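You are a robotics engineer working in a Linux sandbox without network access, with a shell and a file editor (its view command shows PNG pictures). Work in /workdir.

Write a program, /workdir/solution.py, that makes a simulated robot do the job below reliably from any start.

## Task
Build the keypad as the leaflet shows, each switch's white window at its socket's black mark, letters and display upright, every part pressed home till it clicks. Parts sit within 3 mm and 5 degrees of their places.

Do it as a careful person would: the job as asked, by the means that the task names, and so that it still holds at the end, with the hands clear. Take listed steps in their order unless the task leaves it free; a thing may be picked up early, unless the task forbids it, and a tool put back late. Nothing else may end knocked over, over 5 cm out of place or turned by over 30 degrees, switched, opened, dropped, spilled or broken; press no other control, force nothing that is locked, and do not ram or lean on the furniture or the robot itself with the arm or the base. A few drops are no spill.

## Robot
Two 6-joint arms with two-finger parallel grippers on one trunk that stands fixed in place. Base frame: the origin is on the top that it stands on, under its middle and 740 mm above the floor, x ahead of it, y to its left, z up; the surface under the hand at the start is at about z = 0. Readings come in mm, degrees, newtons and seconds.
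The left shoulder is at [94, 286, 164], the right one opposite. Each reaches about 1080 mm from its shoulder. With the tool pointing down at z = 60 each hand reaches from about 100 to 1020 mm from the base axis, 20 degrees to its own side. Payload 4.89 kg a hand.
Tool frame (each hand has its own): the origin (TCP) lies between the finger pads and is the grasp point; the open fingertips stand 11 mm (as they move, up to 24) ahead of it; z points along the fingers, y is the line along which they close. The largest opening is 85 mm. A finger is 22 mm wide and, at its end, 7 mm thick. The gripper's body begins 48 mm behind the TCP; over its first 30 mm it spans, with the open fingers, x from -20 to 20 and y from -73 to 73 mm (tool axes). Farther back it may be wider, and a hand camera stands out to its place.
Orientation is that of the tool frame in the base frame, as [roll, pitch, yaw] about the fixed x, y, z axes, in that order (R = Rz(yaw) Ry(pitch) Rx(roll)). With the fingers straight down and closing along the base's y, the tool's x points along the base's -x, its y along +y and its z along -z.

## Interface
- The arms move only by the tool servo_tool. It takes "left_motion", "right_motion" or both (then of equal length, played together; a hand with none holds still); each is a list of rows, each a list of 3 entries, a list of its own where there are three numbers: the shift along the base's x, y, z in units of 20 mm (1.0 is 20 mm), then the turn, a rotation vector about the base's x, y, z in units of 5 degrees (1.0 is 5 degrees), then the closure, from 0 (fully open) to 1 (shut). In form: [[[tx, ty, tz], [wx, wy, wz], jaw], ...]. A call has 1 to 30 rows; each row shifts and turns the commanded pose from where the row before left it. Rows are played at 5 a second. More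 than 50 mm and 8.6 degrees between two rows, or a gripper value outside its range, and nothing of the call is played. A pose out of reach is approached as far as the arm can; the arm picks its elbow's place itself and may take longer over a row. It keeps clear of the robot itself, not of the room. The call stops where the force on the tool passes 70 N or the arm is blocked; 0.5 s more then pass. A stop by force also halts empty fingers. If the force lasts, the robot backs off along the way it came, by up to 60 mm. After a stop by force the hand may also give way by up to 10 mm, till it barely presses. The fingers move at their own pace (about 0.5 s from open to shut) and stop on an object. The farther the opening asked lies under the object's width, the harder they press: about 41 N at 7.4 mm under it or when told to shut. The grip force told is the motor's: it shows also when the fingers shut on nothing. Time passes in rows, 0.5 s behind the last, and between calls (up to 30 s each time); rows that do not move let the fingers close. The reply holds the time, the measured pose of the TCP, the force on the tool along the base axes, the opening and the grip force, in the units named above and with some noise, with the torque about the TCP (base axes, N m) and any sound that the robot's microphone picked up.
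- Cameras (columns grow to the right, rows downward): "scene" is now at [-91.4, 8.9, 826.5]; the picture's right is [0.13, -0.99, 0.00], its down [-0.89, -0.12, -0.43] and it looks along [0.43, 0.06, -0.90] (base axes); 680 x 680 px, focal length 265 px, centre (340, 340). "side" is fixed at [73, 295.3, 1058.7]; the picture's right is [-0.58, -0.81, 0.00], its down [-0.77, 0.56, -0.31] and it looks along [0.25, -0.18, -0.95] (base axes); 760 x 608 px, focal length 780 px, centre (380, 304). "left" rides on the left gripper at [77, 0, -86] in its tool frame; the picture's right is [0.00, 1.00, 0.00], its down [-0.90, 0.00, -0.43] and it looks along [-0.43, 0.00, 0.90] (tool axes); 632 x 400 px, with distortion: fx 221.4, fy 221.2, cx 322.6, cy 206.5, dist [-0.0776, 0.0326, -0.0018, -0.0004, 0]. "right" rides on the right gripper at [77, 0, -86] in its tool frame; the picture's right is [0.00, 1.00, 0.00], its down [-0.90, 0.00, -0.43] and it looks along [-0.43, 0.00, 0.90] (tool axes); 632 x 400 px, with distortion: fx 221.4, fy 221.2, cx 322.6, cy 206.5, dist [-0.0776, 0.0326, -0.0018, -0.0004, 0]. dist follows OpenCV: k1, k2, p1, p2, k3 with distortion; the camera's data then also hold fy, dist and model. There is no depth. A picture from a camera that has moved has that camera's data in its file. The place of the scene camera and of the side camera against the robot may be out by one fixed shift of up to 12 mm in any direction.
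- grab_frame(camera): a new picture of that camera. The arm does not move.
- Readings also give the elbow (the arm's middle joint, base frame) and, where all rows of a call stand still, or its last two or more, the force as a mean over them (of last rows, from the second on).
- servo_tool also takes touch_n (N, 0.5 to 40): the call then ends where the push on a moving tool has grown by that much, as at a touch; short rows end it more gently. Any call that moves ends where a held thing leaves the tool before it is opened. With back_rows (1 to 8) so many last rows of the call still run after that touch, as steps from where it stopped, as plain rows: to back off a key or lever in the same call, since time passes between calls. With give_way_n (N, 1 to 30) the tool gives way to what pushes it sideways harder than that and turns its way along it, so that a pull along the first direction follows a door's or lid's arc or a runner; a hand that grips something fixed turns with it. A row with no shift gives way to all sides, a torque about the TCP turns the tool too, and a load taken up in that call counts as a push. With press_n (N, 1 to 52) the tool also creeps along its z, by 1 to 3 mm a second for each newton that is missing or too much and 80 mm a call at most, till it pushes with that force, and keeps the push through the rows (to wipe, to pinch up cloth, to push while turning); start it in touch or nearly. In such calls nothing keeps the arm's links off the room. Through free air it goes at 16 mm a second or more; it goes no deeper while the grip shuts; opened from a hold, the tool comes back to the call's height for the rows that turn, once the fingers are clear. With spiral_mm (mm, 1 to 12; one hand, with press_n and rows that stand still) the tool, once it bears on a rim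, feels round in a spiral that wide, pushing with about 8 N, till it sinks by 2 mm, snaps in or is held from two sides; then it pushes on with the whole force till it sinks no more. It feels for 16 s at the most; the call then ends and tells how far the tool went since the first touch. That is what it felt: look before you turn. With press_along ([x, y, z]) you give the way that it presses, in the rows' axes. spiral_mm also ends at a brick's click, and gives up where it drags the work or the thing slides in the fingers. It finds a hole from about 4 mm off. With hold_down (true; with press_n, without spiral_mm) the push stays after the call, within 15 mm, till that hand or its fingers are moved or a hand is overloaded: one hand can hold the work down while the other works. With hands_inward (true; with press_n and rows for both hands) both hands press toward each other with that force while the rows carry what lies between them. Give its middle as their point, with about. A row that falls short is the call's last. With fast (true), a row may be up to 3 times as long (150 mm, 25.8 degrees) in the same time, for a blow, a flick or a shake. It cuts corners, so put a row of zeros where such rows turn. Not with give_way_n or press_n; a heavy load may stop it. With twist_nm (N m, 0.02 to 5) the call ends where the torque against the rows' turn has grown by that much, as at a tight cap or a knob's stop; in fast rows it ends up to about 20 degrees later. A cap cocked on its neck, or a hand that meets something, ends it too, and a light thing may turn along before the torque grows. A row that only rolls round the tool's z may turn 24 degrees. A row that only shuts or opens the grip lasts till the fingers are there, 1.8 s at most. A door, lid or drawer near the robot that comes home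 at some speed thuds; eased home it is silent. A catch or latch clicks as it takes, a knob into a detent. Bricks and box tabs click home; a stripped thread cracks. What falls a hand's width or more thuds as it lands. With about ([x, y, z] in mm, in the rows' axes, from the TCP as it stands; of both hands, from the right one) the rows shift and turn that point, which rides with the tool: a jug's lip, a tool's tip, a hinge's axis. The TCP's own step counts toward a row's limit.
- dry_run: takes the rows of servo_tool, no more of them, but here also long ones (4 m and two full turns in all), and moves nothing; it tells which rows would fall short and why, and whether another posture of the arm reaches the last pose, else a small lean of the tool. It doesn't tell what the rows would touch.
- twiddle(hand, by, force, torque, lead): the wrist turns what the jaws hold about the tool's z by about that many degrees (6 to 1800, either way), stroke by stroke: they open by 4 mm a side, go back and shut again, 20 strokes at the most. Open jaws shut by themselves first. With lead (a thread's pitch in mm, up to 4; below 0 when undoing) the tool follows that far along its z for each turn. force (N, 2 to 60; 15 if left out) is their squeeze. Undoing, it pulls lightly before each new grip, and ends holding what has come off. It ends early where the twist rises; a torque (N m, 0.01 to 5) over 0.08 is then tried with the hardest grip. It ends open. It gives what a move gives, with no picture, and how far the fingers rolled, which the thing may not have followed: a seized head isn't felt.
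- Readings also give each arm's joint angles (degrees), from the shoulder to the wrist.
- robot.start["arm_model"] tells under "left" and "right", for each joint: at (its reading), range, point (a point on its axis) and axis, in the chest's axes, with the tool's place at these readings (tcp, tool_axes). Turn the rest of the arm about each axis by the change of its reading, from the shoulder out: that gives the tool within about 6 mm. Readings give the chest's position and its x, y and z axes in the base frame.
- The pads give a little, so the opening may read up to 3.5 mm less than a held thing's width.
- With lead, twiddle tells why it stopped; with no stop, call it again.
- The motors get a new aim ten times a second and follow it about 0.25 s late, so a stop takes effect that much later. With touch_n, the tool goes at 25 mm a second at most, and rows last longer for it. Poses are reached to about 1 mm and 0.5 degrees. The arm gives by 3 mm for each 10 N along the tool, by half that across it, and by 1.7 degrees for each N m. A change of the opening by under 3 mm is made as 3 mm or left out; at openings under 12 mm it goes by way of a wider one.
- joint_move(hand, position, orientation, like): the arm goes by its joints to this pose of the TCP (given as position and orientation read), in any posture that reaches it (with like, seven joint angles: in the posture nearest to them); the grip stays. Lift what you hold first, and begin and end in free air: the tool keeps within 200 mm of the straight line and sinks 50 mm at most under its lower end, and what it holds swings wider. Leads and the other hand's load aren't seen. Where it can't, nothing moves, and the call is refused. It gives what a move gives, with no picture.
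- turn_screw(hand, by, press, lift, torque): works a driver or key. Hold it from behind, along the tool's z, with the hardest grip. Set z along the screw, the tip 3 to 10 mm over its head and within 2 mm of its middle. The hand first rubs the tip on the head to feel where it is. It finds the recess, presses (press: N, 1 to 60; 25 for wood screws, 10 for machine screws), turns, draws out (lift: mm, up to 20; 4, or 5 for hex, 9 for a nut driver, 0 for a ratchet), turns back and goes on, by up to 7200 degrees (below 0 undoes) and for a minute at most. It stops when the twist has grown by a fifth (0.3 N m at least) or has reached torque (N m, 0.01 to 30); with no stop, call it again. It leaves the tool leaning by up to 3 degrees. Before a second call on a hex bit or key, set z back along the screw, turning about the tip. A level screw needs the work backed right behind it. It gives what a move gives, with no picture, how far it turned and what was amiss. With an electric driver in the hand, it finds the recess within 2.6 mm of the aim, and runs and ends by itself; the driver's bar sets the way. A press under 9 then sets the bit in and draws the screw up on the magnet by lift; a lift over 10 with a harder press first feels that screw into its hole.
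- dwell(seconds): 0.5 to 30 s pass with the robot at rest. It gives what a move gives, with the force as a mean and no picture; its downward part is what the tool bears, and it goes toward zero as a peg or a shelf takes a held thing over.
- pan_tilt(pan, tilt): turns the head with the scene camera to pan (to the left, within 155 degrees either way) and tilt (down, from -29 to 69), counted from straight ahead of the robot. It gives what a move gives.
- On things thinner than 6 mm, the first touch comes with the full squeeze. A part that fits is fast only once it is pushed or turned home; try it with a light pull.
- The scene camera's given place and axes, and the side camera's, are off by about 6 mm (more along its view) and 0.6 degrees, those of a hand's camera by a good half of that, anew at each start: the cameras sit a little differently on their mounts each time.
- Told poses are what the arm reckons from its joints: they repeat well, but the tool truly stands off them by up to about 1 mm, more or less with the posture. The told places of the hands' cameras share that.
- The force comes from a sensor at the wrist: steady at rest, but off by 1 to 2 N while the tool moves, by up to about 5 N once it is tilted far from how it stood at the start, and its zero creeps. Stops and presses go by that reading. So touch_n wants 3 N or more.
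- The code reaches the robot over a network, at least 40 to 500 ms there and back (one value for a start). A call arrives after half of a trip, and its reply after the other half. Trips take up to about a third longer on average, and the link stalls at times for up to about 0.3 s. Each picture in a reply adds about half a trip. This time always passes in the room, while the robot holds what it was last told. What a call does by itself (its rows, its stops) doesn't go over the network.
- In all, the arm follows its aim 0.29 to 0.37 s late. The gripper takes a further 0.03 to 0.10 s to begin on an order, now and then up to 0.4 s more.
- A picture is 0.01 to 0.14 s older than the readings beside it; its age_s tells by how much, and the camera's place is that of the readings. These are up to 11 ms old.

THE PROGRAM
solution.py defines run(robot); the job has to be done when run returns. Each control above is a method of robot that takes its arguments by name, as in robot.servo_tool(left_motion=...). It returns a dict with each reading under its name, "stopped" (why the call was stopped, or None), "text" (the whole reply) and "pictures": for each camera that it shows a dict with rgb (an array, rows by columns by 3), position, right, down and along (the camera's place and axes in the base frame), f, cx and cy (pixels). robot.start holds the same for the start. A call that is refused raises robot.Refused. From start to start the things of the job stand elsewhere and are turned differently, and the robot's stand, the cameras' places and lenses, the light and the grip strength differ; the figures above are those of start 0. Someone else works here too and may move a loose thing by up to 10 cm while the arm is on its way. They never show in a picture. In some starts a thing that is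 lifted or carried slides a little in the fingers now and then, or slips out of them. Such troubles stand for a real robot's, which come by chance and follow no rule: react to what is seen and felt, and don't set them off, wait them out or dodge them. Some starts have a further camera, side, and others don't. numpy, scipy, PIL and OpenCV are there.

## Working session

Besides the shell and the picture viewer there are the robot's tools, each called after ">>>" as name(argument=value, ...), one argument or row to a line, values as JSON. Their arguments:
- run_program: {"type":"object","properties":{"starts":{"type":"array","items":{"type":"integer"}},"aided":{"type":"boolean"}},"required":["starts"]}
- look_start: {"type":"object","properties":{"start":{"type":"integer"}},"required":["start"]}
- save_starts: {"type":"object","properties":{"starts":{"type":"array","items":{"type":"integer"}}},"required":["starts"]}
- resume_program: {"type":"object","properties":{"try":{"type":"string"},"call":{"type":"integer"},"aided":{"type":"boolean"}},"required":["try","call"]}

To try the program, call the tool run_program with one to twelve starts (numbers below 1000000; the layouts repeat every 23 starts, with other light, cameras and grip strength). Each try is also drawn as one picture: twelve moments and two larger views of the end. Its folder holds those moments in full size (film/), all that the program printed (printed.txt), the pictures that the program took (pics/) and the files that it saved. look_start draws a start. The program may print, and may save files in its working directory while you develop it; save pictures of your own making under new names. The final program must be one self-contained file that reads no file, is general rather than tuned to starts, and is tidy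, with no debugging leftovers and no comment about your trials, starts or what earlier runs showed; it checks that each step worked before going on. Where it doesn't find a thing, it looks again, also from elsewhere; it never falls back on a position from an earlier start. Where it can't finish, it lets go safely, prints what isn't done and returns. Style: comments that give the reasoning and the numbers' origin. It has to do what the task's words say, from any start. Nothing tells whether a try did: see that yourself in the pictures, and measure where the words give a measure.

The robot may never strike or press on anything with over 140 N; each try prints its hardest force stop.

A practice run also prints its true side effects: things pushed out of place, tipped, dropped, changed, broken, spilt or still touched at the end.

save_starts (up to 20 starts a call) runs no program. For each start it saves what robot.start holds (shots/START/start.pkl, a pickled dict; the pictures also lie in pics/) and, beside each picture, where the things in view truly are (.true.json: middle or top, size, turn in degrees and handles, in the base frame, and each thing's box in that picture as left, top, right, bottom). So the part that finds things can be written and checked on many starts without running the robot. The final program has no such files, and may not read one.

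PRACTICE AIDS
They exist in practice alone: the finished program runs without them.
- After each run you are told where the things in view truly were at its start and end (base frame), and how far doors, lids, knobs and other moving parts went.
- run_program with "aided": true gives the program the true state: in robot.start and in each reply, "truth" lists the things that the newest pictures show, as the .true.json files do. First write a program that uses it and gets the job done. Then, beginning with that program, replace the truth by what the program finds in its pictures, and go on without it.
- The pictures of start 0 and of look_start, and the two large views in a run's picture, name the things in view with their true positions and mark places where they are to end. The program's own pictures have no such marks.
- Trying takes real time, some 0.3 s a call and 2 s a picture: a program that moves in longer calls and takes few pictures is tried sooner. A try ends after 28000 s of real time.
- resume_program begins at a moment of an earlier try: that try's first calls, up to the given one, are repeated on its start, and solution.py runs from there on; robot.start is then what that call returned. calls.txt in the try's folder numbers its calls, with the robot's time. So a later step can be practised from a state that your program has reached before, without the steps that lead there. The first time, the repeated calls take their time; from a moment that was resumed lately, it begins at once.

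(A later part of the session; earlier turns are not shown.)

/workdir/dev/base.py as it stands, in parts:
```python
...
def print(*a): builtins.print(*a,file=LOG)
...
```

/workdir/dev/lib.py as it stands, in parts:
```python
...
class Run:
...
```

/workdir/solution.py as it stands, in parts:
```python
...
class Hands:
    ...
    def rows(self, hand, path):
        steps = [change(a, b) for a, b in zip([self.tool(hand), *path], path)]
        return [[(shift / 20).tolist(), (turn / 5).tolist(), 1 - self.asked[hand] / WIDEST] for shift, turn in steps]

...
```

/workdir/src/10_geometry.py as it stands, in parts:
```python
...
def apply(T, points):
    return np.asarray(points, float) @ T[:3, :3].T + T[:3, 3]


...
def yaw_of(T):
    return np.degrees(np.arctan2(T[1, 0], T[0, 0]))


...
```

```bash
cd /workdir; sed -n 395,500p runs/021_start79/log.txt | cut -c1-220
```

```text
  grasp right [-14. 448.  27.  -0.  90. -74.] width 18.0 rest None
  pic 128 right call 696
  pre [-0.2 -0.3  0. ] [0.  0.  1.1] un 0.04
  at [-0.8 -0.  -0.1] [ 0.2 -0.1 -0.2] [ 0.3 -0.6  0.2]
  width 17.0 30.6 [ 0.8 -0.3  0. ]
  pic 129 right call 701
  hold [ 0.2  0.  -0. ] 17.0 un 0.05
  pic 130 right call 704
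  hold [ 0.2 -0.  -0. ] 17.0 un 0.02
      ! 707 ['stopped in row 21 (right hand): the held thing left the tool; the commanded pose is now the measured one']
    stop: stopped in row 21 (right hand): the held thing left the tool; the commanded pose is now the measured one []
SETBACK the right arm did not get there (stopped in row 21 (right hand): the held thing left the tool; the commanded pose is now the measured one)
== the pink cap t 1431.0
  pic 131 right call 712
  pic 132 right call 715
  seen pink cap [160.9 -20.8  29.3] yaw -85.19 tilt 6.66 un 0.11 lead 0.06 size 0.0
  pic 133 right call 718
  seen pink cap [161.  -20.7  28.6] yaw -85.43 tilt 4.39 un 0.11 lead 0.07 size 0.0
  pic 134 right call 721
  seen pink cap [161.  -20.8  28.8] yaw -85.31 tilt 4.92 un 0.1 lead 0.06 size 0.0
  grasp right [ 56. 386.  56.   0.  90. 142.] width 18.0 rest None
  pic 135 right call 725
  pre [-0.2 -0.5  0. ] [0.  0.  5.2] un 0.22
  at [-0.   0.1  0.4] [-0.2 -0.  -0.2] [ 1.1 -0.6 -0.1]
  width 17.8 36.4 [ 0.1 -0.3  3.2]
  pic 136 right call 733
  hold [ 0. -0.  0.] 17.8 un 0.05
  pic 137 right call 736
  hold [ 0. -0.  0.] 17.0 un 0.1
  pic 138 right call 739
  hold [ 0.5 -0.   0. ] 17.0 un 0.03
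   case 1.04 0.16 0.43 0.81 share 0.99
  touch [0.3 0.8 0.2] [-0.3 -0.2  0.2] [ 0.7 -0.5  1. ]
  tried [0. 0.] [-0.8  0.3] h 0.18
    push [ 0.1  0.3 -0.3] [-0.3 -0.6  3.9] 17.0 False
    push [ 0.3  0.2 -0.5] [-1.3 -0.1  8.9] 17.0 False
    push [-0.1  0.2 -0.7] [ 0.5 -2.1 15.1] 17.0 False
    push [ 0.1  0.2 -0.9] [-2.6 -2.3 17.7] 17.0 False
    push [-0.1  0.3 -1.1] [-1.1 -3.6 22.8] 17.0 False
    push [-0.2 -0.3 -1.9] [-2.1 -0.9 25.6] 17.0 False
    push [-0.3 -0.3 -2. ] [-2.2 -1.9 31.1] 17.0 False
  RESULT False False
  pic 139 right call 757
   case 0.27 -0.13 -0.34 0.03 share 0.99
  touch [-0.   0.2 -1.4] [-0.1  0.1  0.2] [ 0.5 -0.3  0.4]
    push [ 0.   0.1 -0.1] [-0.7 -1.4  5.2] 0.0 False
    push [ 0.   0.  -0.2] [-1.2  0.1 10. ] 0.0 False
    push [ 0.1  0.  -0.3] [-2.  -0.6 15.8] 0.0 False
    push [-0.1  0.  -0.4] [-0.2 -2.  21.1] 0.0 False
    push [-0.1  0.1 -0.4] [-0.6 -2.7 24.1] 0.0 False
    push [ 0.   0.1 -0.5] [-1.2 -3.8 29.5] 0.0 False
    push [ 0.1  0.  -0.4] [-1.8 -2.1 34.7] 0.0 False
    push [ 0.1  0.  -0.4] [-2.6 -3.1 40.2] 0.0 False
    push [ 0.  -0.2 -0.5] [-0.7 -1.8 45. ] 0.0 False
    push [ 0.  -0.2 -0.5] [-1.  -2.6 50.4] 0.0 False
    push [ 0.  -0.1 -0.5] [-1.7 -3.8 55.7] 0.0 False
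    push [ 0.1 -0.3 -0.6] [-2.4 -2.5 60.9] 0.0 False
    push [ 0.1 -0.1 -0.1] [-0.2 -1.6  3.6] 0.0 False
    push [ 0.1  0.  -0.2] [-0.9 -3.1  9.3] 0.0 False
    push [ 0.3  0.  -0.3] [-1.8 -4.6 14.8] 0.0 False
    push [ 0.2 -0.1 -0.4] [ 0.  -2.8 19.8] 0.0 False
    push [ 0.3 -0.1 -0.5] [-0.4 -3.7 25.2] 0.0 False
    push [ 0.4 -0.3 -0.7] [-1.  -1.7 30.2] 0.0 False
    push [ 0.4 -0.3 -0.7] [-2.  -2.6 35.9] 0.0 False
    stop: stopped in row 2 (right hand): the force on the tool passed its limit at 234 N (the readings are from after the stop); the commanded pose is now the measured one []
  RESULT2 False
SETBACK it did not click
== the pink cap t 1575.0
  pic 140 right call 791
  pic 141 right call 794
  seen pink cap [162.6 -20.8  27.9] yaw -85.34 tilt 3.7 un 0.09 lead 0.11 size 0.0
  pic 142 right call 797
  seen pink cap [162.6 -20.7  27.6] yaw -85.42 tilt 2.67 un 0.09 lead 0.19 size 0.0
  pic 143 right call 800
  seen pink cap [162.7 -20.9  27.6] yaw -86.09 tilt 1.87 un 0.08 lead 0.19 size 0.0
  grasp right [ 56. 387.  55.   0.  90. 142.] width 18.0 rest None
  pic 144 right call 804
  pre [-0.2 -0.2  0. ] [ 0.   0.  -0.3] un 0.1
  at [0.6 0.1 0.2] [0.1 0.  0. ] [ 1.7  0.4 -0.1]
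  width 17.0 37.1 [ 2.5  0.7 -0.2]
  pic 145 right call 809
  hold [-0.3 -0.   0. ] 17.0 un 0.03
  pic 146 right call 812
  hold [-0.5 -0.   0. ] 17.0 un 0.05
  pic 147 right call 815
  hold [-0.5  0.   0. ] 17.0 un 0.03
   case -1.04 1.86 -8.67 1.87 share 0.28
  pic 148 right call 818
  find case 0.61
   case 0.73 0.32 -0.26 0.15 share 0.99
  pic 149 right call 821
  hold [-0.2 -0.   0. ] 17.0 un 0.02
   case 0.21 0.04 0.51 -0.01 share 0.97
  touch [ 0.1  0.3 -0.6] [ 0.3  0.3 -0.2] [ 0.6 -0.1 -0.1]
  tried [0. 0.] [-0.3  0.1] h -0.55
    push [ 0.   0.2 -0.1] [-0.6 -0.3  5.1] 17.0 False
    push [ 0.   0.4 -0.2] [-1.9 -1.6 10.8] 17.0 False
    push [ 0.   0.4 -0.2] [-2.7 -0.7 16. ] 17.0 False
    push [-0.1  0.4 -0.3] [-1.1 -1.8 21.4] 17.0 False
      ! 831 ['heard: snap']
    push [ 0.   0.5 -1.3] [-1.9 -3.  24.1] 17.0 True
  RESULT True True
  pic 150 right call 835
  after 0.72
== the yellow cap t 1661.9
  pic 151 right call 838
```

```bash
cd /workdir; sed -n 84,116p runs/021_start99/log.txt | cut -c1-220; echo ...; sed -n 170,200p runs/021_start99/log.txt | cut -c1-220
```

```text
  hold [-0. -0.  0.] 15.7 un 0.03
  down [-0.4 -0.1 -0. ] [0.1 0.1 0.1] [-0.6 -0.5  2.7] stopped in row 11 (left hand): the force on the tool changed by as much as was asked; the commanded pose now lies on the row's line, as far along as the tool got
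== the yellow switch t 354.7
  pic 42 left call 180
  pic 43 left call 184
  seen yellow switch [200.2 -26.1  -0.5] yaw 118.66 tilt 1.12 un 0.07 lead 1.58 size 17.39
  grasp left [ 56. 446.  32.  -0.  90.  -5.] width 15.6 rest None
  pic 44 left call 189
  pre [-0.3  0.4  0. ] [0.  0.  0.1] un 0.05
  at [ 0.1  0.1 -0.5] [ 0.2  0.  -0. ] [ 0.1 -0.2  0.3]
  width 14.4 39.7 [0.1 0.2 0. ]
  pic 45 left call 194
  hold [ 0.2 -0.   0. ] 14.4 un 0.08
  pic 46 left call 197
  hold [0.4 0.  0. ] 14.4 un 0.03
  pic 47 left call 201
  hold [0.9 0.  0. ] 14.4 un 0.01
   case -0.19 -0.07 0.14 -0.03 share 0.99
  touch [0.4 0.3 1.6] [-0.2 -0.1 -0.3] [0.1 0.3 0.9]
  tried [0. 0.] [0.4 0.3] h 1.63
    push [ 0.1  0.  -0.2] [-0.1  1.   4.5] 14.4 False
    push [ 0.1 -0.1 -0.4] [-1.6  2.  10.8] 14.4 False
      ! 209 ['heard: snap']
    stop: stopped in row 2 (left hand): the force on the tool passed its limit at 105 N (the readings are from after the stop); the commanded pose is now the measured one []
  RESULT True True
  pic 48 left call 212
  after 0.46
== the green switch t 415.7
  pic 49 left call 216
  pic 50 left call 220
  seen green switch [472.8 421.6  -0.4] yaw -162.48 tilt 0.67 un 0.03 lead 3.7 size 17.48
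  grasp left [-19. 389.  32.  -0.  90.  -2.] width 15.6 rest None
  pic 51 left call 225
...
  pic 64 left call 308
  seen purple switch [108.2 289.2  -0.2] yaw 103.86 tilt 2.2 un 0.05 lead 1.65 size 17.27
  grasp left [ 41. 217.  30.  23. 105. 148.] width 15.6 rest 0.0
  pic 65 left call 312
  pre [-0.1 -0.5  0. ] [ 0.   0.  -0.2] un 0.04
  at [ 0.2  0.1 -0.4] [ 0.2  0.2 -0.1] [ 0.2  0.1 -1.6]
  width 15.7 46.5 [ 0.2  0.  -1. ]
  pic 66 left call 319
  hold [0.2 0.  0. ] 15.7 un 0.03
  pic 67 left call 322
  hold [0. 0. 0.] 15.7 un 0.06
  pic 68 left call 327
  hold [0. 0. 0.] 15.7 un 0.02
  down [0.4 0.5 0.1] [0.1 0.5 0. ] [-0.6 -0.3  2.8] stopped in row 11 (left hand): the force on the tool changed by as much as was asked; the commanded pose now lies on the row's line, as far along as the tool got
== the purple switch t 662.1
  pic 69 left call 334
  pic 70 left call 338
  seen purple switch [201.  -25.2  -0.3] yaw -60.46 tilt 0.03 un 0.05 lead 2.29 size 16.91
  grasp left [ 56. 449.  32.  -0.  90.  -5.] width 15.6 rest None
  pic 71 left call 343
  pre [-0.3  0.2  0. ] [0.  0.  0.4] un 0.03
  at [ 0.3  0.1 -0.2] [-0.3 -0.2  0.1] [ 0.2 -0.1  0.3]
    stop: stopped in row 1 (left hand): the force on the tool passed its limit at 70 N (the readings are from after the stop); the commanded pose is now the measured one []
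  width 14.4 45.6 [ 0.6 -0.4  0.7]
  pic 72 left call 348
  hold [ 0.2 -0.   0. ] 14.4 un 0.03
  pic 73 left call 351
  hold [ 0.4 -0.  -0. ] 14.4 un 0.01
  pic 74 left call 354
  hold [-0.1  0.  -0. ] 14.4 un 0.04
   case -0.35 0.41 -0.0 0.02 share 0.93
```

```bash
cd /workdir; cat dev/lib.py; cat dev/crops.py; cat dev/slid.py; sed -n 372,396p runs/021_start79/log.txt | cut -c1-200; ls runs/021_start79 runs/021_start79/film | head -40
```

```text
"""exec the src modules into one namespace (dev lines kept)"""
import glob,sys,types
S=types.ModuleType('S'); sys.modules['S']=S
for f in sorted(glob.glob('/workdir/src/*.py')): exec(compile(open(f).read(),f,'exec'),S.__dict__)
globals().update({k:v for k,v in S.__dict__.items() if not k.startswith('__')})
np.set_printoptions(precision=2,suppress=True,linewidth=170)
import pickle
S.say=say=lambda *a: None
def _box(d):
    b=Box.__new__(Box); b.__dict__.update(d); return b
class Run:
    def __init__(s,name):
        s.dir=sorted(glob.glob(f'/workdir/runs/{name}') or glob.glob(f'/workdir/runs/{name}*'))[-1]; s.d=pickle.load(open(s.dir+'/views.pkl','rb')); s.n=len(s.d['views'])
    def __getitem__(s,i):
        d=dict(s.d['views'][i]); v=View.__new__(View); v.__dict__.update(d); v.rgb=cv2.imdecode(d['rgb'],1); v.blockers=[_box(b) for b in d['blockers']]; v.index=i
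        if v.hand and 'mount' in s.d: v.frame=v.told@s.d['mount'][v.hand]
        return v
def room_of(r,v):
    room=Room(); room.case=v.case; room.bench=r.d['bench']; room.leaflet=r.d['leaflet']
    if isinstance(v.fitted,int): room.fitted=STEPS[:v.fitted]
    else: room.fitted=STEPS[:len(v.fitted)+sum(h[2]>17.5 and a in SOCKETS and h[0]>8.5 for a,h in v.fitted.items())]
    return room
def sheet(ims,cols,name='a',gamma=.75):
    h=max(i.shape[0] for i in ims); w=max(i.shape[1] for i in ims)
    ims=[np.pad(i,((0,h-i.shape[0]),(0,w-i.shape[1]),(0,0))) for i in ims]
    while len(ims)%cols: ims.append(ims[0]*0)
    im=np.vstack([np.hstack(ims[k:k+cols]) for k in range(0,len(ims),cols)])
    cv2.imwrite(f'/workdir/tmp/{name}.png',(255*(np.clip(im,0,255)/255.)**gamma).astype(np.uint8)[...,::-1])
def label(im,t,at=(3,12),c=(255,255,255)):
    im=np.ascontiguousarray(im); cv2.putText(im,str(t),at,0,.42,(0,0,0),3); cv2.putText(im,str(t),at,0,.42,c); return im
"""python crops.py R RUN:i,j,k ... : crops round the spot between the fingers / the tracked part"""
from lib import *
import sys
R=int(sys.argv[1]); ims=[]; SH=dict(CAPS,switch=SWITCH,display=DISPLAY,knob=KNOB); cols=0
for a in sys.argv[2:]:
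    name,idx=a.split(':'); r=Run(name); D={i:(n,F) for i,n,F in r.d['dbg']}; cols=max(cols,len(idx.split(',')))
    for i in map(int,idx.split(',')):
        v=r[i]; m=apply(D[i][1],SH[D[i][0]].middle) if i in D else apply(v.tool,(0,0,22))
        c=v.project(m).astype(int); im=cv2.resize(np.pad(v.rgb,((R,R),(R,R),(0,0)))[c[1]:c[1]+2*R,c[0]:c[0]+2*R],(300,300),interpolation=cv2.INTER_CUBIC)
        t=min(v.truth,key=lambda t:norm(t['centre']-m)) if v.truth else {}
        ims.append(label(im,f"{name[-2:]}:{i} w{v.width:.1f} t{t.get('tilt')} z{t.get('centre',[0]*3)[2]}"))
sheet(ims,min(max(cols,4),5),gamma=.6)
"""python slid.py RUN... : held part, truth minus prediction in the tool frame"""
from lib import *
import sys
SH=dict(CAPS,switch=SWITCH,display=DISPLAY,knob=KNOB)
for name in sys.argv[1:]:
    r=Run(name); E=[]
    for i,n,F in r.d['dbg']:
        d=r.d['views'][i]; sh=SH[n]; m=apply(F,sh.middle)
        if not d['truth'] or norm(apply(inv(d['tool']),m)-[0,0,22])>14 or d['width']>23: continue
        t=min(d['truth'],key=lambda t:norm(t['centre']-m)); e=d['tool'][:3,:3].T@(t['centre']-m)
        if norm(e)>15: continue
        E.append(e); dt=t['tilt']-tilt_of(F)
        if norm(e)>2 or abs(dt)>3.5: print(name,i,n,e.round(1),'tilt',t['tilt'],round(tilt_of(F)),'yaw',round(wrapped(t['yaw']-yaw_of(F))))
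    print(name,len(E),np.mean(E,0),np.std(E,0))
  RESULT True True
  pic 119 right call 652
  after 1.0
== the pink cap t 1328.1
  pic 120 right call 657
  pic 121 right call 661
  seen pink cap [ 531.1 -298.6   -0.5] yaw 13.5 tilt 1.88 un 0.08 lead 0.34 size 19.58
  grasp right [ -2. 468.  27.  -0.  90.  75.] width 18.0 rest 0.0
  pic 122 right call 667
  pre [-0.2  0.4  0. ] [0.  0.  0.9] un 0.04
  at [ 0.1 -0.1  0.4] [0.2 0.3 0.1] [-0.1  0.7 -0.5]
  width 16.6 30.7 [0.1 0.4 0. ]
  pic 123 right call 672
  hold [-0.4  0.   0. ] 16.6 un 0.16
  pic 124 right call 675
  hold [-0.5 -0.   0. ] 16.6 un 0.17
  pic 125 right call 679
  hold [-0.5  0.   0. ] 16.6 un 0.06
  down [ 0.4 -0.2 -0.1] [-0.1 -0.  -0. ] [ 0.7 -0.1 -0.2] stopped in row 11 (right hand): the force on the tool changed by as much as was asked; the commanded pose now lies on the row's line, as far a
== the pink cap t 1387.0
  pic 126 right call 687
  pic 127 right call 691
  seen pink cap [ 526.2 -400.1   -1.1] yaw 59.64 tilt 0.45 un 0.03 lead 0.61 size 19.83
  grasp right [-14. 448.  27.  -0.  90. -74.] width 18.0 rest None
  pic 128 right call 696
runs/021_start79:
calls.txt
film
film.png
log.txt
pics
printed.txt
solution.py
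views.pkl

runs/021_start79/film:
00_0s.png
01_48s.png
02_98s.png
03_217s.png
04_338s.png
05_528s.png
06_724s.png
07_896s.png
08_1110s.png
09_1518s.png
10_1869s.png
11_2248s.png
```

```bash
cd /workdir; sed -n 258,340p src/65_find.py; cat dev/sumlog.py; cat dev/tried.py
```

```text
    for margin in (2.5, 0.5):
        patches = [Patch.around(view, shape, frame, margin, window) for view in views]
        frame, cost = refine(shape, patches, frame, slack, axes)
    track.debug = patches  # dev
    return frame, cost / sum(patch.contrast for patch in patches)


def uprightness(view, letter, frame):
    """About 1 if the letter on a cap stands as the frame says, and -1 if it stands on its head.

    H and S differ from themselves turned half round by a fraction of a pixel. What is left when the
    turned picture is taken from the picture shows just that, whatever the blur and the light.
    """
    steps = np.linspace(-5, 5, 41)
    spots = grid(steps * 0.85, steps, 12.1)
    canvas = np.zeros((400, 400), np.float32)       # 25 pixels to the mm
    cv2.fillPoly(canvas, [np.int32(16 * (25 * loop[:, :2] + 199.5)) for loop in lettering(letter, 0)], 1, shift=4)
    canvas = cv2.GaussianBlur(canvas, (0, 0), 25 * 0.4)
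    brightness = view.rgb.mean(2)
    left, top = np.maximum(view.project(apply(frame, spots)).min((0, 1)).astype(int) - 8, 0)

    def photo(shift):
        pixels = view.project(apply(frame, spots + [*shift, 0])) - [left, top]
        return map_coordinates(brightness[top:top + 70, left:left + 70], pixels.T[::-1], order=3, mode="nearest")

    def drawing(shift):
        return map_coordinates(canvas, (25 * (spots[..., :2] + shift) + 199.5).T[::-1], order=1)

    def halves(sample):
        """What stays and what changes in a half turn about the best middle, light's slope apart."""
        def changing(x):
            image = sample(x[:2]) + (spots[..., :2] @ x[2:]).T
            return (image - image[::-1, ::-1]).ravel()
        fit = least_squares(changing, np.full(4, 0.01))
        image = sample(fit.x[:2])
        return (image + image[::-1, ::-1] - 2 * image.mean()).ravel(), fit.fun

    (even, odd), (drawn_even, drawn_odd) = halves(photo), halves(drawing)
    return (odd @ drawn_odd / (drawn_odd @ drawn_odd)) / (even @ drawn_even / (drawn_even @ drawn_even))


def recognise(sightings, colour, place):
    """What a thing is and how it lies, from (view, its outline there) in two pictures or more.

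    Gives the shape, its frame, the share left unexplained, and by what share the next best answer
    fits worse.
    """
    rough, exact = ([Patch(view, outline, span) for view, outline in sightings] for span in (26, 60))
    trials = []
    for shape in shapes_of(colour):
        place = apply(centred(shape, shape.at_rest(place, 0, 0, 0), rough), shape.middle)
        for tilt in shape.tilts:
            tipped = tilt % 180 > 0
            spins = (0, 90, 180, 270) if tipped and not shape.round else (0,)
            yaws = range(0, 360, 18) if tipped or not shape.round else (0,)
            frames = [centred(shape, shape.at_rest(place, yaw, tilt, spin), rough) for yaw in yaws for spin in spins]
            costs = [sum((patch.misfit(shape, frame) ** 2).sum() for patch in rough) for frame in frames]
            trials += [(shape, frames[k]) for k in np.argsort(costs)[:3]]
    slack = (9, 9, 9, 2, 2, 90)
    trials = [(shape, *refine(shape, rough, frame, (9, 9, 9, 0, 0, 90), rounds=3)) for shape, frame in trials]
    trials = [(shape, *refine(shape, exact, frame, slack, rounds=3))
              for shape, frame, _ in sorted(trials, key=lambda t: t[2])[:5]]
    shape, frame, cost = min(trials, key=lambda t: t[2])
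    leads = [c / cost - 1 for s, f, c in trials if s is not shape or f[:3, 2] @ frame[:3, 2] < 0.95]
    recognise.debug = exact, [(t[0].kind, round(tilt_of(t[1])), round(t[2] / cost, 2)) for t in trials]  # dev

    exact = [Patch.around(view, shape, frame, 0.5) for view, _ in sightings]
    is_even = shape.letter in ("H", "S")
    spins = (0,) if shape.round else (0, 180) if shape is DISPLAY else (0, 90) if is_even else (0, 90, 180, 270)
    turns = sorted((refine(shape, exact, frame @ level(0, 0, 0, spin), slack) for spin in spins), key=lambda t: t[1])
    frame, cost = turns[0]
    if tilt_of(frame) < 45:         # of a part that has to be stood up first, the spin does not matter yet
        leads += [c / cost - 1 for _, c in turns[1:]]
        if is_even:
            upright = np.mean([np.clip(uprightness(view, shape.letter, frame), -1, 1) for view, _ in sightings])
            frame = frame @ level(0, 0, 0, 180 * (upright < 0))
            leads.append(abs(upright))
    return shape, frame, cost / sum(patch.contrast for patch in exact), min(leads, default=1.0)
"""python sumlog.py RUNPREFIX [-v] : what was unusual in each try"""
import re,sys,glob,numpy as np
np.set_printoptions(precision=1,suppress=True)
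def vec(l,k=0): return np.array(re.findall(r'\[([^\]]*)\]',l)[k].split(),float)
for d in sorted(glob.glob(f'/workdir/runs/{sys.argv[1]}*'),key=lambda d:(d.split('_')[0],int(d.split('start')[-1]))):
    try: L=open(d+'/log.txt').read().split('\n')
    except OSError: print(d,'no log'); continue
    steps=[['start',[],0,0]]; after=[]; dry=0
    for l in L:
        s=l.strip(); cur=steps[-1]
        if s.startswith('=='): steps.append([s[7:].split(' t ')[0],[],0,0])
        elif s.startswith('tried'): cur[2]+=1
        elif s.startswith('pic'): cur[3]+=1
        elif s.startswith('dry run'): dry+=1
        elif s.startswith('grasp') and 'None' not in s: cur[1].append('stage>'+s.split('rest')[1].strip())
        elif s.startswith('seen') and float(s.split('tilt')[1].split()[0])>10: cur[1].append('T'+s.split('tilt')[1].split()[0].split('.')[0])
        elif s.startswith('after'):
            u=float(s.split()[-1]); after.append(u)
            if u>.2 or np.abs(vec(s)).max()>2: cur[1].append(s[:50])
        elif s.startswith('hold'):
            if float(s.split()[-1])>.2 or np.abs(vec(s)).max()>2: cur[1].append(s[:20]+s[-8:])
        elif s.startswith(('SETBACK','STOPPED','CRASH','stop:','gone','RESULT2','no route','find case')) and not (len(steps)==1 and s.startswith('find case')): cur[1].append(s[:70])
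        elif s.startswith('!') and 'snap' not in s: cur[1].append(s[:70])
    print('##',d.split('/')[-1],L[-2][:40],'dry',dry,'tries',''.join(str(min(s[2],9)) for s in steps[1:]),'pics',sum(s[3] for s in steps))
    for n,ev,t,p in steps:
        if ev or t>4: print('   ',n,f'({p}p)',' | '.join(ev)[:400 if '-v' not in sys.argv else 3000])
import re,glob,numpy as np,collections,sys
np.set_printoptions(precision=1,suppress=True,linewidth=220)
Z=collections.defaultdict(list)
for d in sorted(sum((glob.glob(f'../runs/{p}*') for p in sys.argv[1:]),[])):
    for l in open(d+'/log.txt'):
        s=l.split()
        if not s: continue
        if s[0]=='==': kind=s[s.index('t')-1]; n=0
        if s[0]=='tried':
            r=np.array(re.findall(r'\[([^\]]*)\]',l)[1].split(),float); Z[kind].append((*r,float(s[-1]),n)); n+=1
for k,a in Z.items():
    a=np.array(a); print(k,len(a),'h',np.sort(a[:,2])[::max(1,len(a)//40)])
    th={'switch':3.3,'cap':2.35,'display':2.15,'knob':6}[k]
    f=a[a[:,3]==0]; print('  first hit',(f[:,2]<th).mean().round(2),'later hits x',np.sort(a[(a[:,3]>0)&(a[:,2]<th),0]),'y',np.sort(a[(a[:,3]>0)&(a[:,2]<th),1]))
```

```bash
cd /workdir/dev; cat > t1.py <<'E'
from lib import *
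import sys
r=Run(sys.argv[1])
for i in map(int,sys.argv[3:]):
    d=r.d['views'][i]; c=d['case']
    for t in d['truth']:
        if any(k in t['name'] for k in sys.argv[2].split(',')): print(i,{k:v for k,v in t.items() if k not in('box','size','handles')}, 'in case', apply(inv(c),np.array(t['centre'],float)).round(1))
    print('  case',c[:3,3],yaw_of(c))
E
python t1.py 021_start79 case,pad,pink,_D,cap_d 131 138 139 140 147 150 | cut -c1-250; python - <<'E'
from lib import *
r=Run('021_start79'); print([t['name'] for t in r.d['views'][138]['truth']])
E
python crops.py 60 021_start79:131,133,135,138,139 021_start79:140,142,144,149,150
```

```text
131 {'name': 'keypad case', 'centre': [140.0, 21.0, 18.0], 'yaw': 93.0, 'tilt': 0, 'foot_top_z': [0.0, 35.0]} in case [-0.   0.5 -4.2]
  case [140.48  21.05  22.21] 92.45289472788805
138 {'name': 'keypad case', 'centre': [141.0, 21.0, 18.0], 'yaw': 93.0, 'tilt': 0, 'foot_top_z': [0.0, 35.0]} in case [-0.1 -0.5 -4.2]
  case [140.48  21.05  22.21] 92.45289472788805
139 {'name': 'keypad case', 'centre': [141.0, 21.0, 18.0], 'yaw': 93.0, 'tilt': 0, 'foot_top_z': [0.0, 35.0]} in case [-0.2  0.5 -4.6]
  case [141.51  21.21  22.64] 93.26753160172925
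140 {'name': 'keypad case', 'centre': [141.0, 21.0, 18.0], 'yaw': 93.0, 'tilt': 0, 'foot_top_z': [0.0, 35.0]} in case [-0.   0.8 -4.3]
  case [141.79  21.08  22.3 ] 93.29427850621947
147 {'name': 'keypad case', 'centre': [148.0, 9.0, 18.0], 'yaw': 101.0, 'tilt': 0, 'foot_top_z': [0.0, 35.0]} in case [-12.4  -5.5  -4.3]
  case [141.79  21.08  22.3 ] 93.29427850621947
150 {'name': 'keypad case', 'centre': [148.0, 9.0, 18.0], 'yaw': 101.0, 'tilt': 0, 'foot_top_z': [0.0, 35.0]} in case [-0.2  0.5 -4.8]
  case [148.46   9.29  22.81] 101.137758054889
['keypad case', 'key switch', 'key switch', 'key switch', 'key switch', 'key switch', 'key switch', 'key switch', 'key switch', 'score display', 'tall keycap', 'tall keycap', 'tall keycap', 'tall keycap', 'tall keycap', 'tall keycap']
```

View /workdir/tmp/a.png

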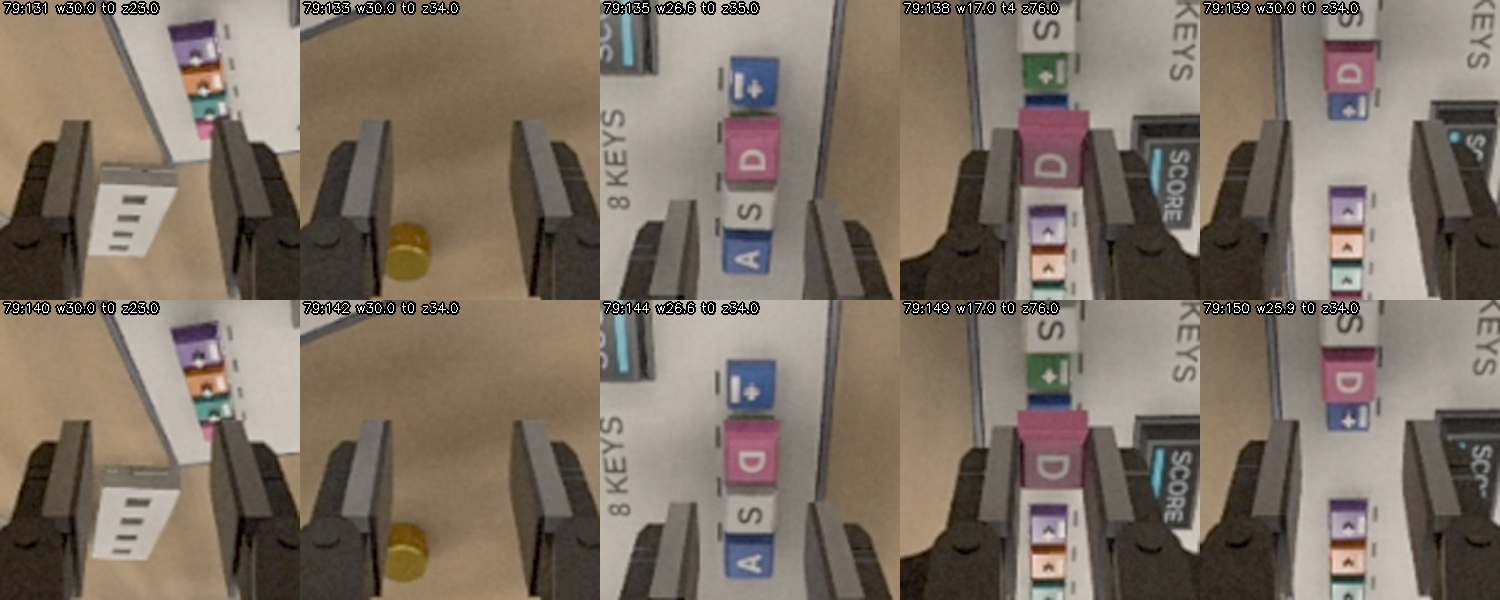

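```bash
cd /workdir; for s in 100:134 108:134 108:204 98:158 98:185 79:66; do f=runs/021_start${s%:*}/log.txt; n=${s#*:}; echo "--- $s"; sed -n "$((n-5)),$((n+3))p" $f | grep -v "  pic " | cut -c1-130; done
```

```text
--- 100:134
    push [ 0.5 -0.4 -0.1] [-2.2  1.8 10.5] 14.4 False
    push [ 0.4 -0.4 -0.2] [-1.2  0.1 15.1] 14.4 False
    push [ 0.4 -0.5 -0.2] [-2.2  4.  21.1] 14.4 False
    push [ 0.4 -0.4 -0.3] [-3.5  2.2 26.2] 14.4 False
      ! 263 ['heard: snap']
    stop: stopped in row 2 (left hand): the force on the tool passed its limit at 70 N (the readings are from after the stop); the
  RESULT True True
  after 0.66
--- 108:134
  seen green switch [375.9 425.3  -0.1] yaw 28.06 tilt 0.51 un 0.1 lead 1.57 size 17.34
  grasp left [-26. 288.  32.  -0.  90.   2.] width 15.6 rest None
  pre [-0.2 -0.2  0. ] [0.  0.  0.6] un 0.04
  at [ 0.1 -0.3  0.2] [0.1 0.3 0.1] [ 0.9  0.3 -0.1]
    stop: stopped in row 1 (left hand): the force on the tool passed its limit at 70 N (the readings are from after the stop); the
  width 14.4 38.0 [ 0.5  0.5 -0.1]
  hold [-0.4 -0.   0. ] 14.4 un 0.04
--- 108:204
  seen purple switch [400.4 424.9  -0.6] yaw 29.88 tilt 0.45 un 0.1 lead 1.27 size 16.9
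  grasp left [-24. 314.  32.  -0.  90.   6.] width 15.6 rest None
  pre [-0.4 -0.4  0. ] [0.  0.  1.6] un 0.03
  at [-0.   0.2 -0.3] [-0.3 -0.1  0.1] [0.8 0.1 0.2]
    stop: stopped in row 1 (left hand): the force on the tool passed its limit at 70 N (the readings are from after the stop); the
  width 14.4 38.9 [0.9 0.1 0.3]
  hold [-0.5  0.   0. ] 14.4 un 0.05
--- 98:158
  tried [0. 0.] [0.3 0.2] h 1.34
    push [ 0.   0.  -0.1] [-0.9  0.7  4.7] 14.4 False
    push [ 0.   0.  -0.2] [-2.1  2.1 10.3] 14.4 False
    push [ 0.   0.1 -0.3] [-3.1 -0.1 14.9] 14.4 False
      ! 312 ['heard: snap']
    stop: stopped in row 2 (left hand): the force on the tool passed its limit at 70 N (the readings are from after the stop); the
  RESULT True True
  after 0.53
--- 98:185
    push [ 0.   0.  -0.2] [-0.9  0.7  4.2] 14.4 False
    push [ 0.  -0.1 -0.4] [-2.   1.6  9.5] 14.8 False
    push [ 0.  -0.1 -0.5] [-0.8  3.3 14.1] 14.4 False
    push [ 0.3 -0.1 -0.7] [-0.6  0.7 18.5] 14.4 False
      ! 351 ['heard: snap']
    stop: stopped in row 2 (left hand): the force on the tool passed its limit at 70 N (the readings are from after the stop); the
  RESULT True True
  after 0.63
--- 79:66
    push [ 0.1  0.1 -2.7] [-1.4  1.6  8.8] 14.4 False
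  tried [0. 0.] [-0.2 -0.2] h 1.42
    push [ 0.   0.  -0.1] [-0.5  1.4  4.7] 14.4 False
    push [ 0.1  0.  -0.2] [-1.3  2.8 10.1] 14.4 False
      ! 157 ['heard: snap']
    stop: stopped in row 2 (left hand): the force on the tool passed its limit at 70 N (the readings are from after the stop); the
  RESULT True True
  after 0.71
```

```bash
cd /workdir; sed -n 190,360p runs/021_start71/log.txt | cut -c1-130
```

```text
  pic 61 left call 336
  seen blue switch [206.4  82.   -0.2] yaw 131.29 tilt 0.98 un 0.02 lead 2.14 size 16.96
  grasp left [ 45. 341.  32.  -0.  90.  -3.] width 15.6 rest None
  pic 62 left call 341
  pre [-0.2  0.1  0. ] [ 0.   0.  -0.6] un 0.03
  at [ 0.  -0.1 -0.1] [ 0.3 -0.  -0.3] [0.1 0.4 0.1]
  width 14.4 40.9 [ 0.6 -0.1  0.2]
  pic 63 left call 349
  hold [ 0.1 -0.   0. ] 14.4 un 0.03
  pic 64 left call 352
  hold [ 0.3 -0.  -0. ] 14.4 un 0.01
  pic 65 left call 356
  hold [0.4 0.  0. ] 14.4 un 0.07
   case 0.33 0.25 -0.18 0.04 share 1.0
  touch [ 0.1 -0.3  1.1] [0.1 0.1 0.2] [ 0.5 -0.3  0.4]
  tried [0. 0.] [0.3 0.1] h 1.11
    push [ 0.  -0.1 -0.2] [-0.9  0.4  5. ] 14.4 False
    push [ 0.  -0.1 -0.3] [-3.   2.2 11.4] 14.4 False
      ! 361 ['heard: snap']
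    stop: stopped in row 2 (left hand): the force on the tool passed its limit at 70 N (the readings are from after the stop); the
  RESULT True True
  pic 66 left call 364
  after 0.6
== the purple switch t 600.7
    dry run: 13 left hand would fall short: row 13 (row 13: the arm would meet the robot's body; short by 9.0 mm and 2.0 degrees; 
    dry run: 14 left hand would fall short: row 14 (row 14: the arm would meet the robot's body; short by 8.0 mm and 2.0 degrees; 
  pic 67 left call 369
    dry run: 9 left hand would fall short: row 9 (row 9: the arm would meet the robot's body; short by 2.0 mm and 4.0 degrees; no 
  pic 68 left call 374
  seen purple switch [162.5 354.8  -0.1] yaw -135.65 tilt 0.59 un 0.06 lead 2.15 size 18.16
  grasp left [  4. 194.  30.  21. 107. 142.] width 15.6 rest 0.0
  pic 69 left call 379
  pre [ 0.6 -0.1  0. ] [ 0.   0.  -1.4] un 0.05
  at [-0.2  0.3 -0.4] [ 0.3 -0.1 -0. ] [ 0.3  0.6 -0.3]
  width 15.7 46.3 [ 0.1  1.1 -0.3]
  pic 70 left call 387
  hold [0.1 0.  0. ] 15.7 un 0.05
  pic 71 left call 390
  hold [0. 0. 0.] 15.7 un 0.08
  pic 72 left call 395
  hold [-0.3 -0.   0. ] 15.7 un 0.04
  down [ 0.1 -0.1  0.5] [ 0. -0.  0.] [ 1.2 -0.8  1.7] stopped in row 12 (left hand): the force on the tool changed by as much as 
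== the purple switch t 662.8
  pic 73 left call 402
  pic 74 left call 406
  seen purple switch [200.5  74.8   0. ] yaw 59.62 tilt 0.67 un 0.05 lead 3.75 size 17.11
  grasp left [ 47. 347.  32.   0.  90. 106.] width 15.6 rest None
  pic 75 left call 411
  pre [0.  0.1 0. ] [0.  0.  0.4] un 0.03
  at [ 0.1  0.  -1.3] [-0.3  0.2 -0.1] [0.9 0.  0.1]
  width 15.7 46.8 [ 0.2 -0.1  1.1]
  pic 76 left call 418
  hold [ 0.1 -0.   0. ] 15.7 un 0.04
  pic 77 left call 421
  hold [0.2 0.  0. ] 15.7 un 0.02
  pic 78 left call 425
  hold [ 0.2 -0.   0. ] 15.7 un 0.02
   case -1.58 0.91 0.26 0.21 share 1.0
  touch [-0.   0.1  3.5] [-0.2  0.2  0.2] [ 1.4 -0.3 -0.3]
  tried [0. 0.] [0.1 0. ] h 3.54
  touch [ 0.3 -0.2  5.1] [ 0.1 -0.2 -0.1] [ 0.4 -0.3  0.8]
  rim 5.14
    stop: stopped in row 11 (left hand): the force on the tool passed its limit at 70 N (the readings are from after the stop); th
  touch [-0.  -0.1  1.6] [ 0.2  0.2 -0. ] [0.7 1.  2.2]
  tried [0. 0.] [-0.1  0. ] h 1.64
    stop: stopped in row 1 (left hand): the force on the tool passed its limit at 70 N (the readings are from after the stop); the
  RESULT False True
    stop: stopped in row 1 (left hand): the force on the tool passed its limit at 70 N (the readings are from after the stop); the
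  pic 79 left call 443
   case -0.41 0.44 -0.12 -0.22 share 0.97
  touch [ 0.3 -0.2  0.6] [ 0.1 -0.2 -0.2] [ 1.  -0.2  1.4]
    push [ 0.1 -0.1 -0.2] [-0.3  0.3  4. ] 0.0 False
    push [ 0.1 -0.2 -0.4] [-1.5  1.7  8.8] 0.0 False
    push [ 0.   0.  -0.5] [-2.  -0.4 11.9] 0.0 False
      ! 453 ['heard: snap']
    push [-0.3  0.1 -1.8] [-0.7 -0.5 13.6] 0.0 True
  RESULT2 True
  pic 80 left call 457
  after 0.68
== the orange switch t 752.3
  pic 81 left call 461
  pic 82 left call 465
  seen orange switch [471.3 229.5  -0.1] yaw -125.59 tilt 1.27 un 0.09 lead 1.48 size 16.89
  grasp left [  8. 433.  32.  -0.  90.  62.] width 15.6 rest None
  pic 83 left call 470
  pre [ 0.1 -0.3  0. ] [ 0.   0.  -0.2] un 0.05
  at [-0.5  0.  -0. ] [ 0.3  0.1 -0.3] [ 1.  -0.2 -0.2]
  width 14.4 46.8 [ 0.9 -0.3  2.8]
  pic 84 left call 475
  hold [-0.1 -0.   0. ] 14.4 un 0.08
  pic 85 left call 478
  hold [-0. -0.  0.] 14.4 un 0.04
  pic 86 left call 482
  hold [ 0.4  0.  -0. ] 14.4 un 0.05
   case 0.29 0.05 0.03 0.12 share 1.0
  touch [-0.2  0.2  1.1] [-0.1 -0.1  0.1] [ 0.8 -0.9  1.3]
  tried [0. 0.] [-0.2 -0.1] h 1.12
    push [ 0.  -0.1 -0.2] [-1.1  1.1  4. ] 14.4 False
    push [ 0.  -0.4 -0.3] [-2.3  1.9  9.8] 14.4 False
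      ! 487 ['heard: snap']
    push [-0.1 -0.4 -0.9] [-3.3  1.2 12.7] 14.4 True
  RESULT True False
  pic 87 left call 491
  after 0.44
== the teal switch t 803.0
  pic 88 left call 494
  pic 89 left call 498
  seen teal switch [165.9 255.4  -0. ] yaw 177.94 tilt 0.04 un 0.09 lead 0.28 size 17.89
  grasp right [ 70. 670.  32.  -0.  90.  72.] width 15.6 rest None
  pic 90 right call 507
  pre [-0.3 -0.7  0. ] [0.  0.  0.6] un 0.03
  at [-0.6  0.  -0.4] [ 0.1 -0.1 -0.3] [0.1 0.2 0.1]
  width 14.4 43.4 [0.  0.5 0.2]
  pic 91 right call 515
  hold [0.3 0.  0. ] 14.4 un 0.03
  pic 92 right call 518
  hold [ 0.6 -0.  -0. ] 14.4 un 0.02
  pic 93 right call 522
  hold [ 0.8 -0.   0. ] 14.4 un 0.03
   case -0.19 1.08 -0.18 0.05 share 0.99
  touch [0.1 0.4 4.2] [-0.2  0.2  0.1] [ 0.  -0.4  0.7]
  tried [0. 0.] [-0.4  0.1] h 4.22
  touch [-0.3  0.1  5. ] [0.3 0.2 0.1] [0.5 0.  0.6]
  rim 5.02
  touch [-0.4 -0.1  4.4] [ 0.2 -0.1  0.2] [-0.1 -0.8  0.9]
    push [0.  0.1 0. ] [-0.5 -1.1  5. ] 14.4 False
    push [0.  0.1 0. ] [-1.9 -1.9  9.9] 14.4 False
  tried [0. 0.] [ 0.1 -0.4] h 4.32
  touch [-0.6 -0.3  4.2] [-0.1 -0.2  0.1] [0.4 0.5 0.5]
    push [0. 0. 0.] [-3.6 -1.6  5.7] 14.4 False
    push [0. 0. 0.] [-2.  -2.7 10.6] 14.4 False
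  tried [-0.4  0.2] [-0.1 -0.4] h 3.02
    push [ 0.2  0.1 -0.8] [-0.4  0.   2.7] 14.4 False
    push [-0.1 -0.1 -1.7] [-0.6 -1.   5.2] 14.4 False
    push [-0.1 -0.1 -1.8] [-1.6 -2.2 10.3] 14.4 False
    push [-0.2 -0.1 -1.8] [-0.3 -3.  14.7] 14.4 False
    push [-0.1 -0.1 -1.9] [-4.  -1.3 20.4] 14.4 False
      ! 555 ['heard: snap']
    push [-0.2 -0.2 -2.9] [-2.5 -3.1 23.2] 14.4 True
  RESULT True True
  pic 94 right call 559
  after 0.67
== the pink switch t 925.4
  pic 95 left call 566
  pic 96 left call 570
  seen pink switch [377.5 203.5   0.2] yaw -135.01 tilt 1.33 un 0.04 lead 2.27 size 17.89
  grasp left [ 14. 360.  32.  -0.  90.  59.] width 15.6 rest None
  pic 97 left call 575
  pre [-0.1  0.   0. ] [ 0.   0.  -0.9] un 0.06
  at [ 0.  -0.2 -0.1] [-0.1 -0.1 -0.2] [ 1.4 -0.3  0.7]
    stop: stopped in row 1 (left hand): the force on the tool passed its limit at 70 N (the readings are from after the stop); the
  width 14.4 43.6 [ 1.7 -0.5  0.6]
  pic 98 left call 583
  hold [-0.1 -0.  -0. ] 14.4 un 0.04
  pic 99 left call 586
  hold [-0.1 -0.   0. ] 14.4 un 0.03
  pic 100 left call 590
  hold [-3.2  0.  -0. ] 14.4 un 0.17
   case 0.39 -0.92 0.38 -0.19 share 0.98
  touch [-0.4  0.2  1. ] [-0.  0.  0.] [ 1.4 -0.2  1.9]
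  tried [0. 0.] [-0.2 -0.4] h 1.03
    push [ 0.  -0.1 -0.3] [-0.7  0.7  3.5] 14.4 False
    push [ 0.   0.  -0.5] [-2.  -0.6  8.1] 14.4 False
      ! 598 ['heard: snap']
    stop: stopped in row 2 (left hand): the force on the tool passed its limit at 70 N (the readings are from after the stop); the
  RESULT True True
  pic 101 left call 601
  after 0.72
== the display t 1004.7
  pic 102 right call 608
  pic 103 right call 612
```

```bash
cd /workdir; for r in 019_start46 020_start70 021_start70; do grep -h "^SEATS\|^PLATE_Z" runs/$r/solution.py; done; grep -c "passed its limit" runs/019*/log.txt runs/020*/log.txt; python - <<'E'
import glob,re,collections
for pre in ('019','020','021'):
    C=collections.Counter(); rows=[]
    for d in sorted(glob.glob(f'runs/{pre}*')):
        cur=None
        for l in open(d+'/log.txt'):
            s=l.split()
            if not s: continue
            if s[0]=='==':
                cur=dict(kind=s[s.index('t')-1],stops=0,left=0,run=d[-3:],w=None,hand=None,z=None,sb=''); rows.append(cur)
            if cur is None: continue
            if s[0]=='grasp': cur['hand']=s[1]; cur['rest']=s[-1]; cur['tray']=float(re.findall(r'\[([^\]]*)\]',l)[0].split()[2])
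            if s[0]=='at': cur['z']=float(re.findall(r'\[([^\]]*)\]',l)[0].split()[2])
            if s[0]=='width': cur['w']=float(s[1])
            if s[0]=='stop:' and 'limit' in l: cur['stops']+=1
            if s[0]=='stop:' and 'left the tool' in l: cur['left']+=1
            if s[0]=='SETBACK': cur['sb']=l[8:40]
    print(pre)
    T=collections.defaultdict(lambda:[0,0,0,0,[]])
    for r in rows:
        if r['kind']=='switch' and r['w'] is not None and r.get('rest')=='None':
            t=T[(r['hand'],r['w'],r['tray']>35)]; t[0]+=1; t[1]+=r['stops']; t[2]+=r['left']; t[3]+=bool(r['sb']); t[4].append(r['z'])
    for k in sorted(T): print('  ',k,T[k][:4],sorted(T[k][4])[::max(1,len(T[k][4])//12)])
E
```

```text
PLATE_Z = 21.9
SEATS = {"switch": Seat(-8.0, 1.5, 5.2, 9.4, 1.5), "cap": Seat(6.8, 1.1, 3.6, 3.0, 2.8),
PLATE_Z = 21.9
SEATS = {"switch": Seat(-8.0, 1.5, 5.2, 9.4, 1.5), "cap": Seat(6.8, 1.1, 3.6, 3.0, 2.8),
PLATE_Z = 22.3
SEATS = {"switch": Seat(-8.0, 1.2, 4.8, 7.4, 1.5), "cap": Seat(6.3, 1.2, 3.7, 3.0, 2.8),
runs/019_start46/log.txt:0
runs/019_start49/log.txt:1
runs/019_start51/log.txt:0
runs/020_start70/log.txt:0
runs/020_start71/log.txt:0
runs/020_start73/log.txt:0
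runs/020_start78/log.txt:0
runs/020_start79/log.txt:0
runs/020_start80/log.txt:0
runs/020_start82/log.txt:0
runs/020_start83/log.txt:0
019
   ('left', 14.0, False) [2, 0, 0, 0] [0.5, 0.8]
   ('left', 14.0, True) [1, 0, 0, 0] [0.7]
   ('left', 14.3, False) [4, 0, 0, 0] [-0.9, -0.8, -0.6, 0.1]
   ('left', 14.3, True) [1, 0, 0, 0] [-0.2]
   ('left', 14.4, False) [4, 0, 0, 0] [-0.2, 0.0, 0.0, 0.1]
   ('left', 14.4, True) [1, 0, 0, 0] [-0.2]
   ('left', 14.5, False) [4, 0, 0, 0] [-0.8, -0.3, 0.0, 0.1]
   ('left', 14.5, True) [2, 0, 0, 0] [0.0, 0.2]
   ('right', 14.3, False) [1, 0, 0, 0] [-0.3]
   ('right', 14.4, False) [2, 0, 0, 0] [0.0, 0.1]
   ('right', 14.5, False) [2, 0, 0, 0] [-0.2, -0.1]
020
   ('left', 13.1, False) [1, 0, 1, 1] [0.6]
   ('left', 13.6, False) [1, 0, 1, 1] [0.8]
   ('left', 13.7, False) [1, 0, 0, 1] [0.4]
   ('left', 14.0, False) [2, 0, 0, 0] [0.1, 0.5]
   ('left', 14.1, False) [4, 0, 1, 2] [-0.3, -0.3, 0.0, 0.6]
   ('left', 14.3, False) [5, 0, 0, 0] [-0.6, -0.5, 0.1, 0.3, 0.4]
   ('left', 14.3, True) [2, 0, 0, 0] [-0.1, 0.2]
   ('left', 14.4, False) [18, 0, 2, 2] [-0.6, -0.4, -0.4, -0.4, -0.4, -0.2, -0.1, -0.1, 0.0, 0.0, 0.0, 0.1, 0.2, 0.3, 0.3, 0.3, 0.5, 0.5]
   ('left', 14.4, True) [1, 0, 0, 0] [0.2]
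   ('left', 14.5, True) [1, 0, 0, 0] [-0.4]
   ('right', 0.0, False) [1, 0, 1, 1] [1.0]
   ('right', 13.4, False) [1, 0, 1, 1] [0.9]
   ('right', 14.3, False) [1, 0, 0, 0] [-0.6]
   ('right', 14.4, False) [10, 0, 0, 0] [-0.5, -0.5, -0.2, -0.2, -0.2, -0.2, -0.1, -0.1, 0.1, 0.3]
   ('right', 14.4, True) [3, 0, 0, 0] [-0.4, 0.3, 0.5]
021
   ('left', 0.0, False) [1, 0, 0, 1] [0.0]
   ('left', 14.3, False) [6, 0, 0, 0] [-0.4, -0.3, -0.2, 0.1, 0.3, 0.4]
   ('left', 14.3, True) [1, 0, 1, 1] [0.2]
   ('left', 14.4, False) [41, 10, 5, 0] [-0.8, -0.5, -0.3, -0.2, -0.2, -0.1, -0.1, -0.0, 0.1, 0.1, 0.2, 0.3, 0.4, 0.6]
   ('left', 14.4, True) [8, 0, 0, 0] [0.0, 0.1, 0.1, 0.2, 0.2, 0.3, 0.7, 1.3]
   ('left', 14.5, False) [4, 0, 0, 0] [-0.1, -0.1, 0.4, 0.6]
   ('left', 14.5, True) [3, 0, 0, 0] [-0.9, -0.0, 0.4]
   ('left', 15.2, False) [2, 1, 1, 1] [-0.5, -0.1]
   ('left', 15.4, False) [4, 0, 0, 0] [-0.4, -0.1, -0.0, 0.1]
   ('left', 15.7, False) [2, 3, 1, 1] [-1.3, -0.3]
   ('right', 14.3, False) [1, 0, 0, 0] [-0.3]
   ('right', 14.4, False) [7, 0, 0, 0] [-0.4, -0.3, -0.2, 0.1, 0.1, 0.2, 0.3]
   ('right', 14.4, True) [5, 0, 0, 0] [-0.2, -0.1, 0.0, 0.2, 0.3]
   ('right', 14.5, False) [3, 0, 1, 0] [-0.7, -0.4, 0.3]
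   ('right', 15.2, False) [2, 0, 0, 0] [-0.9, -0.9]
   ('right', 15.3, False) [1, 0, 0, 0] [0.0]
   ('right', 15.4, False) [1, 0, 1, 0] [-0.2]
```

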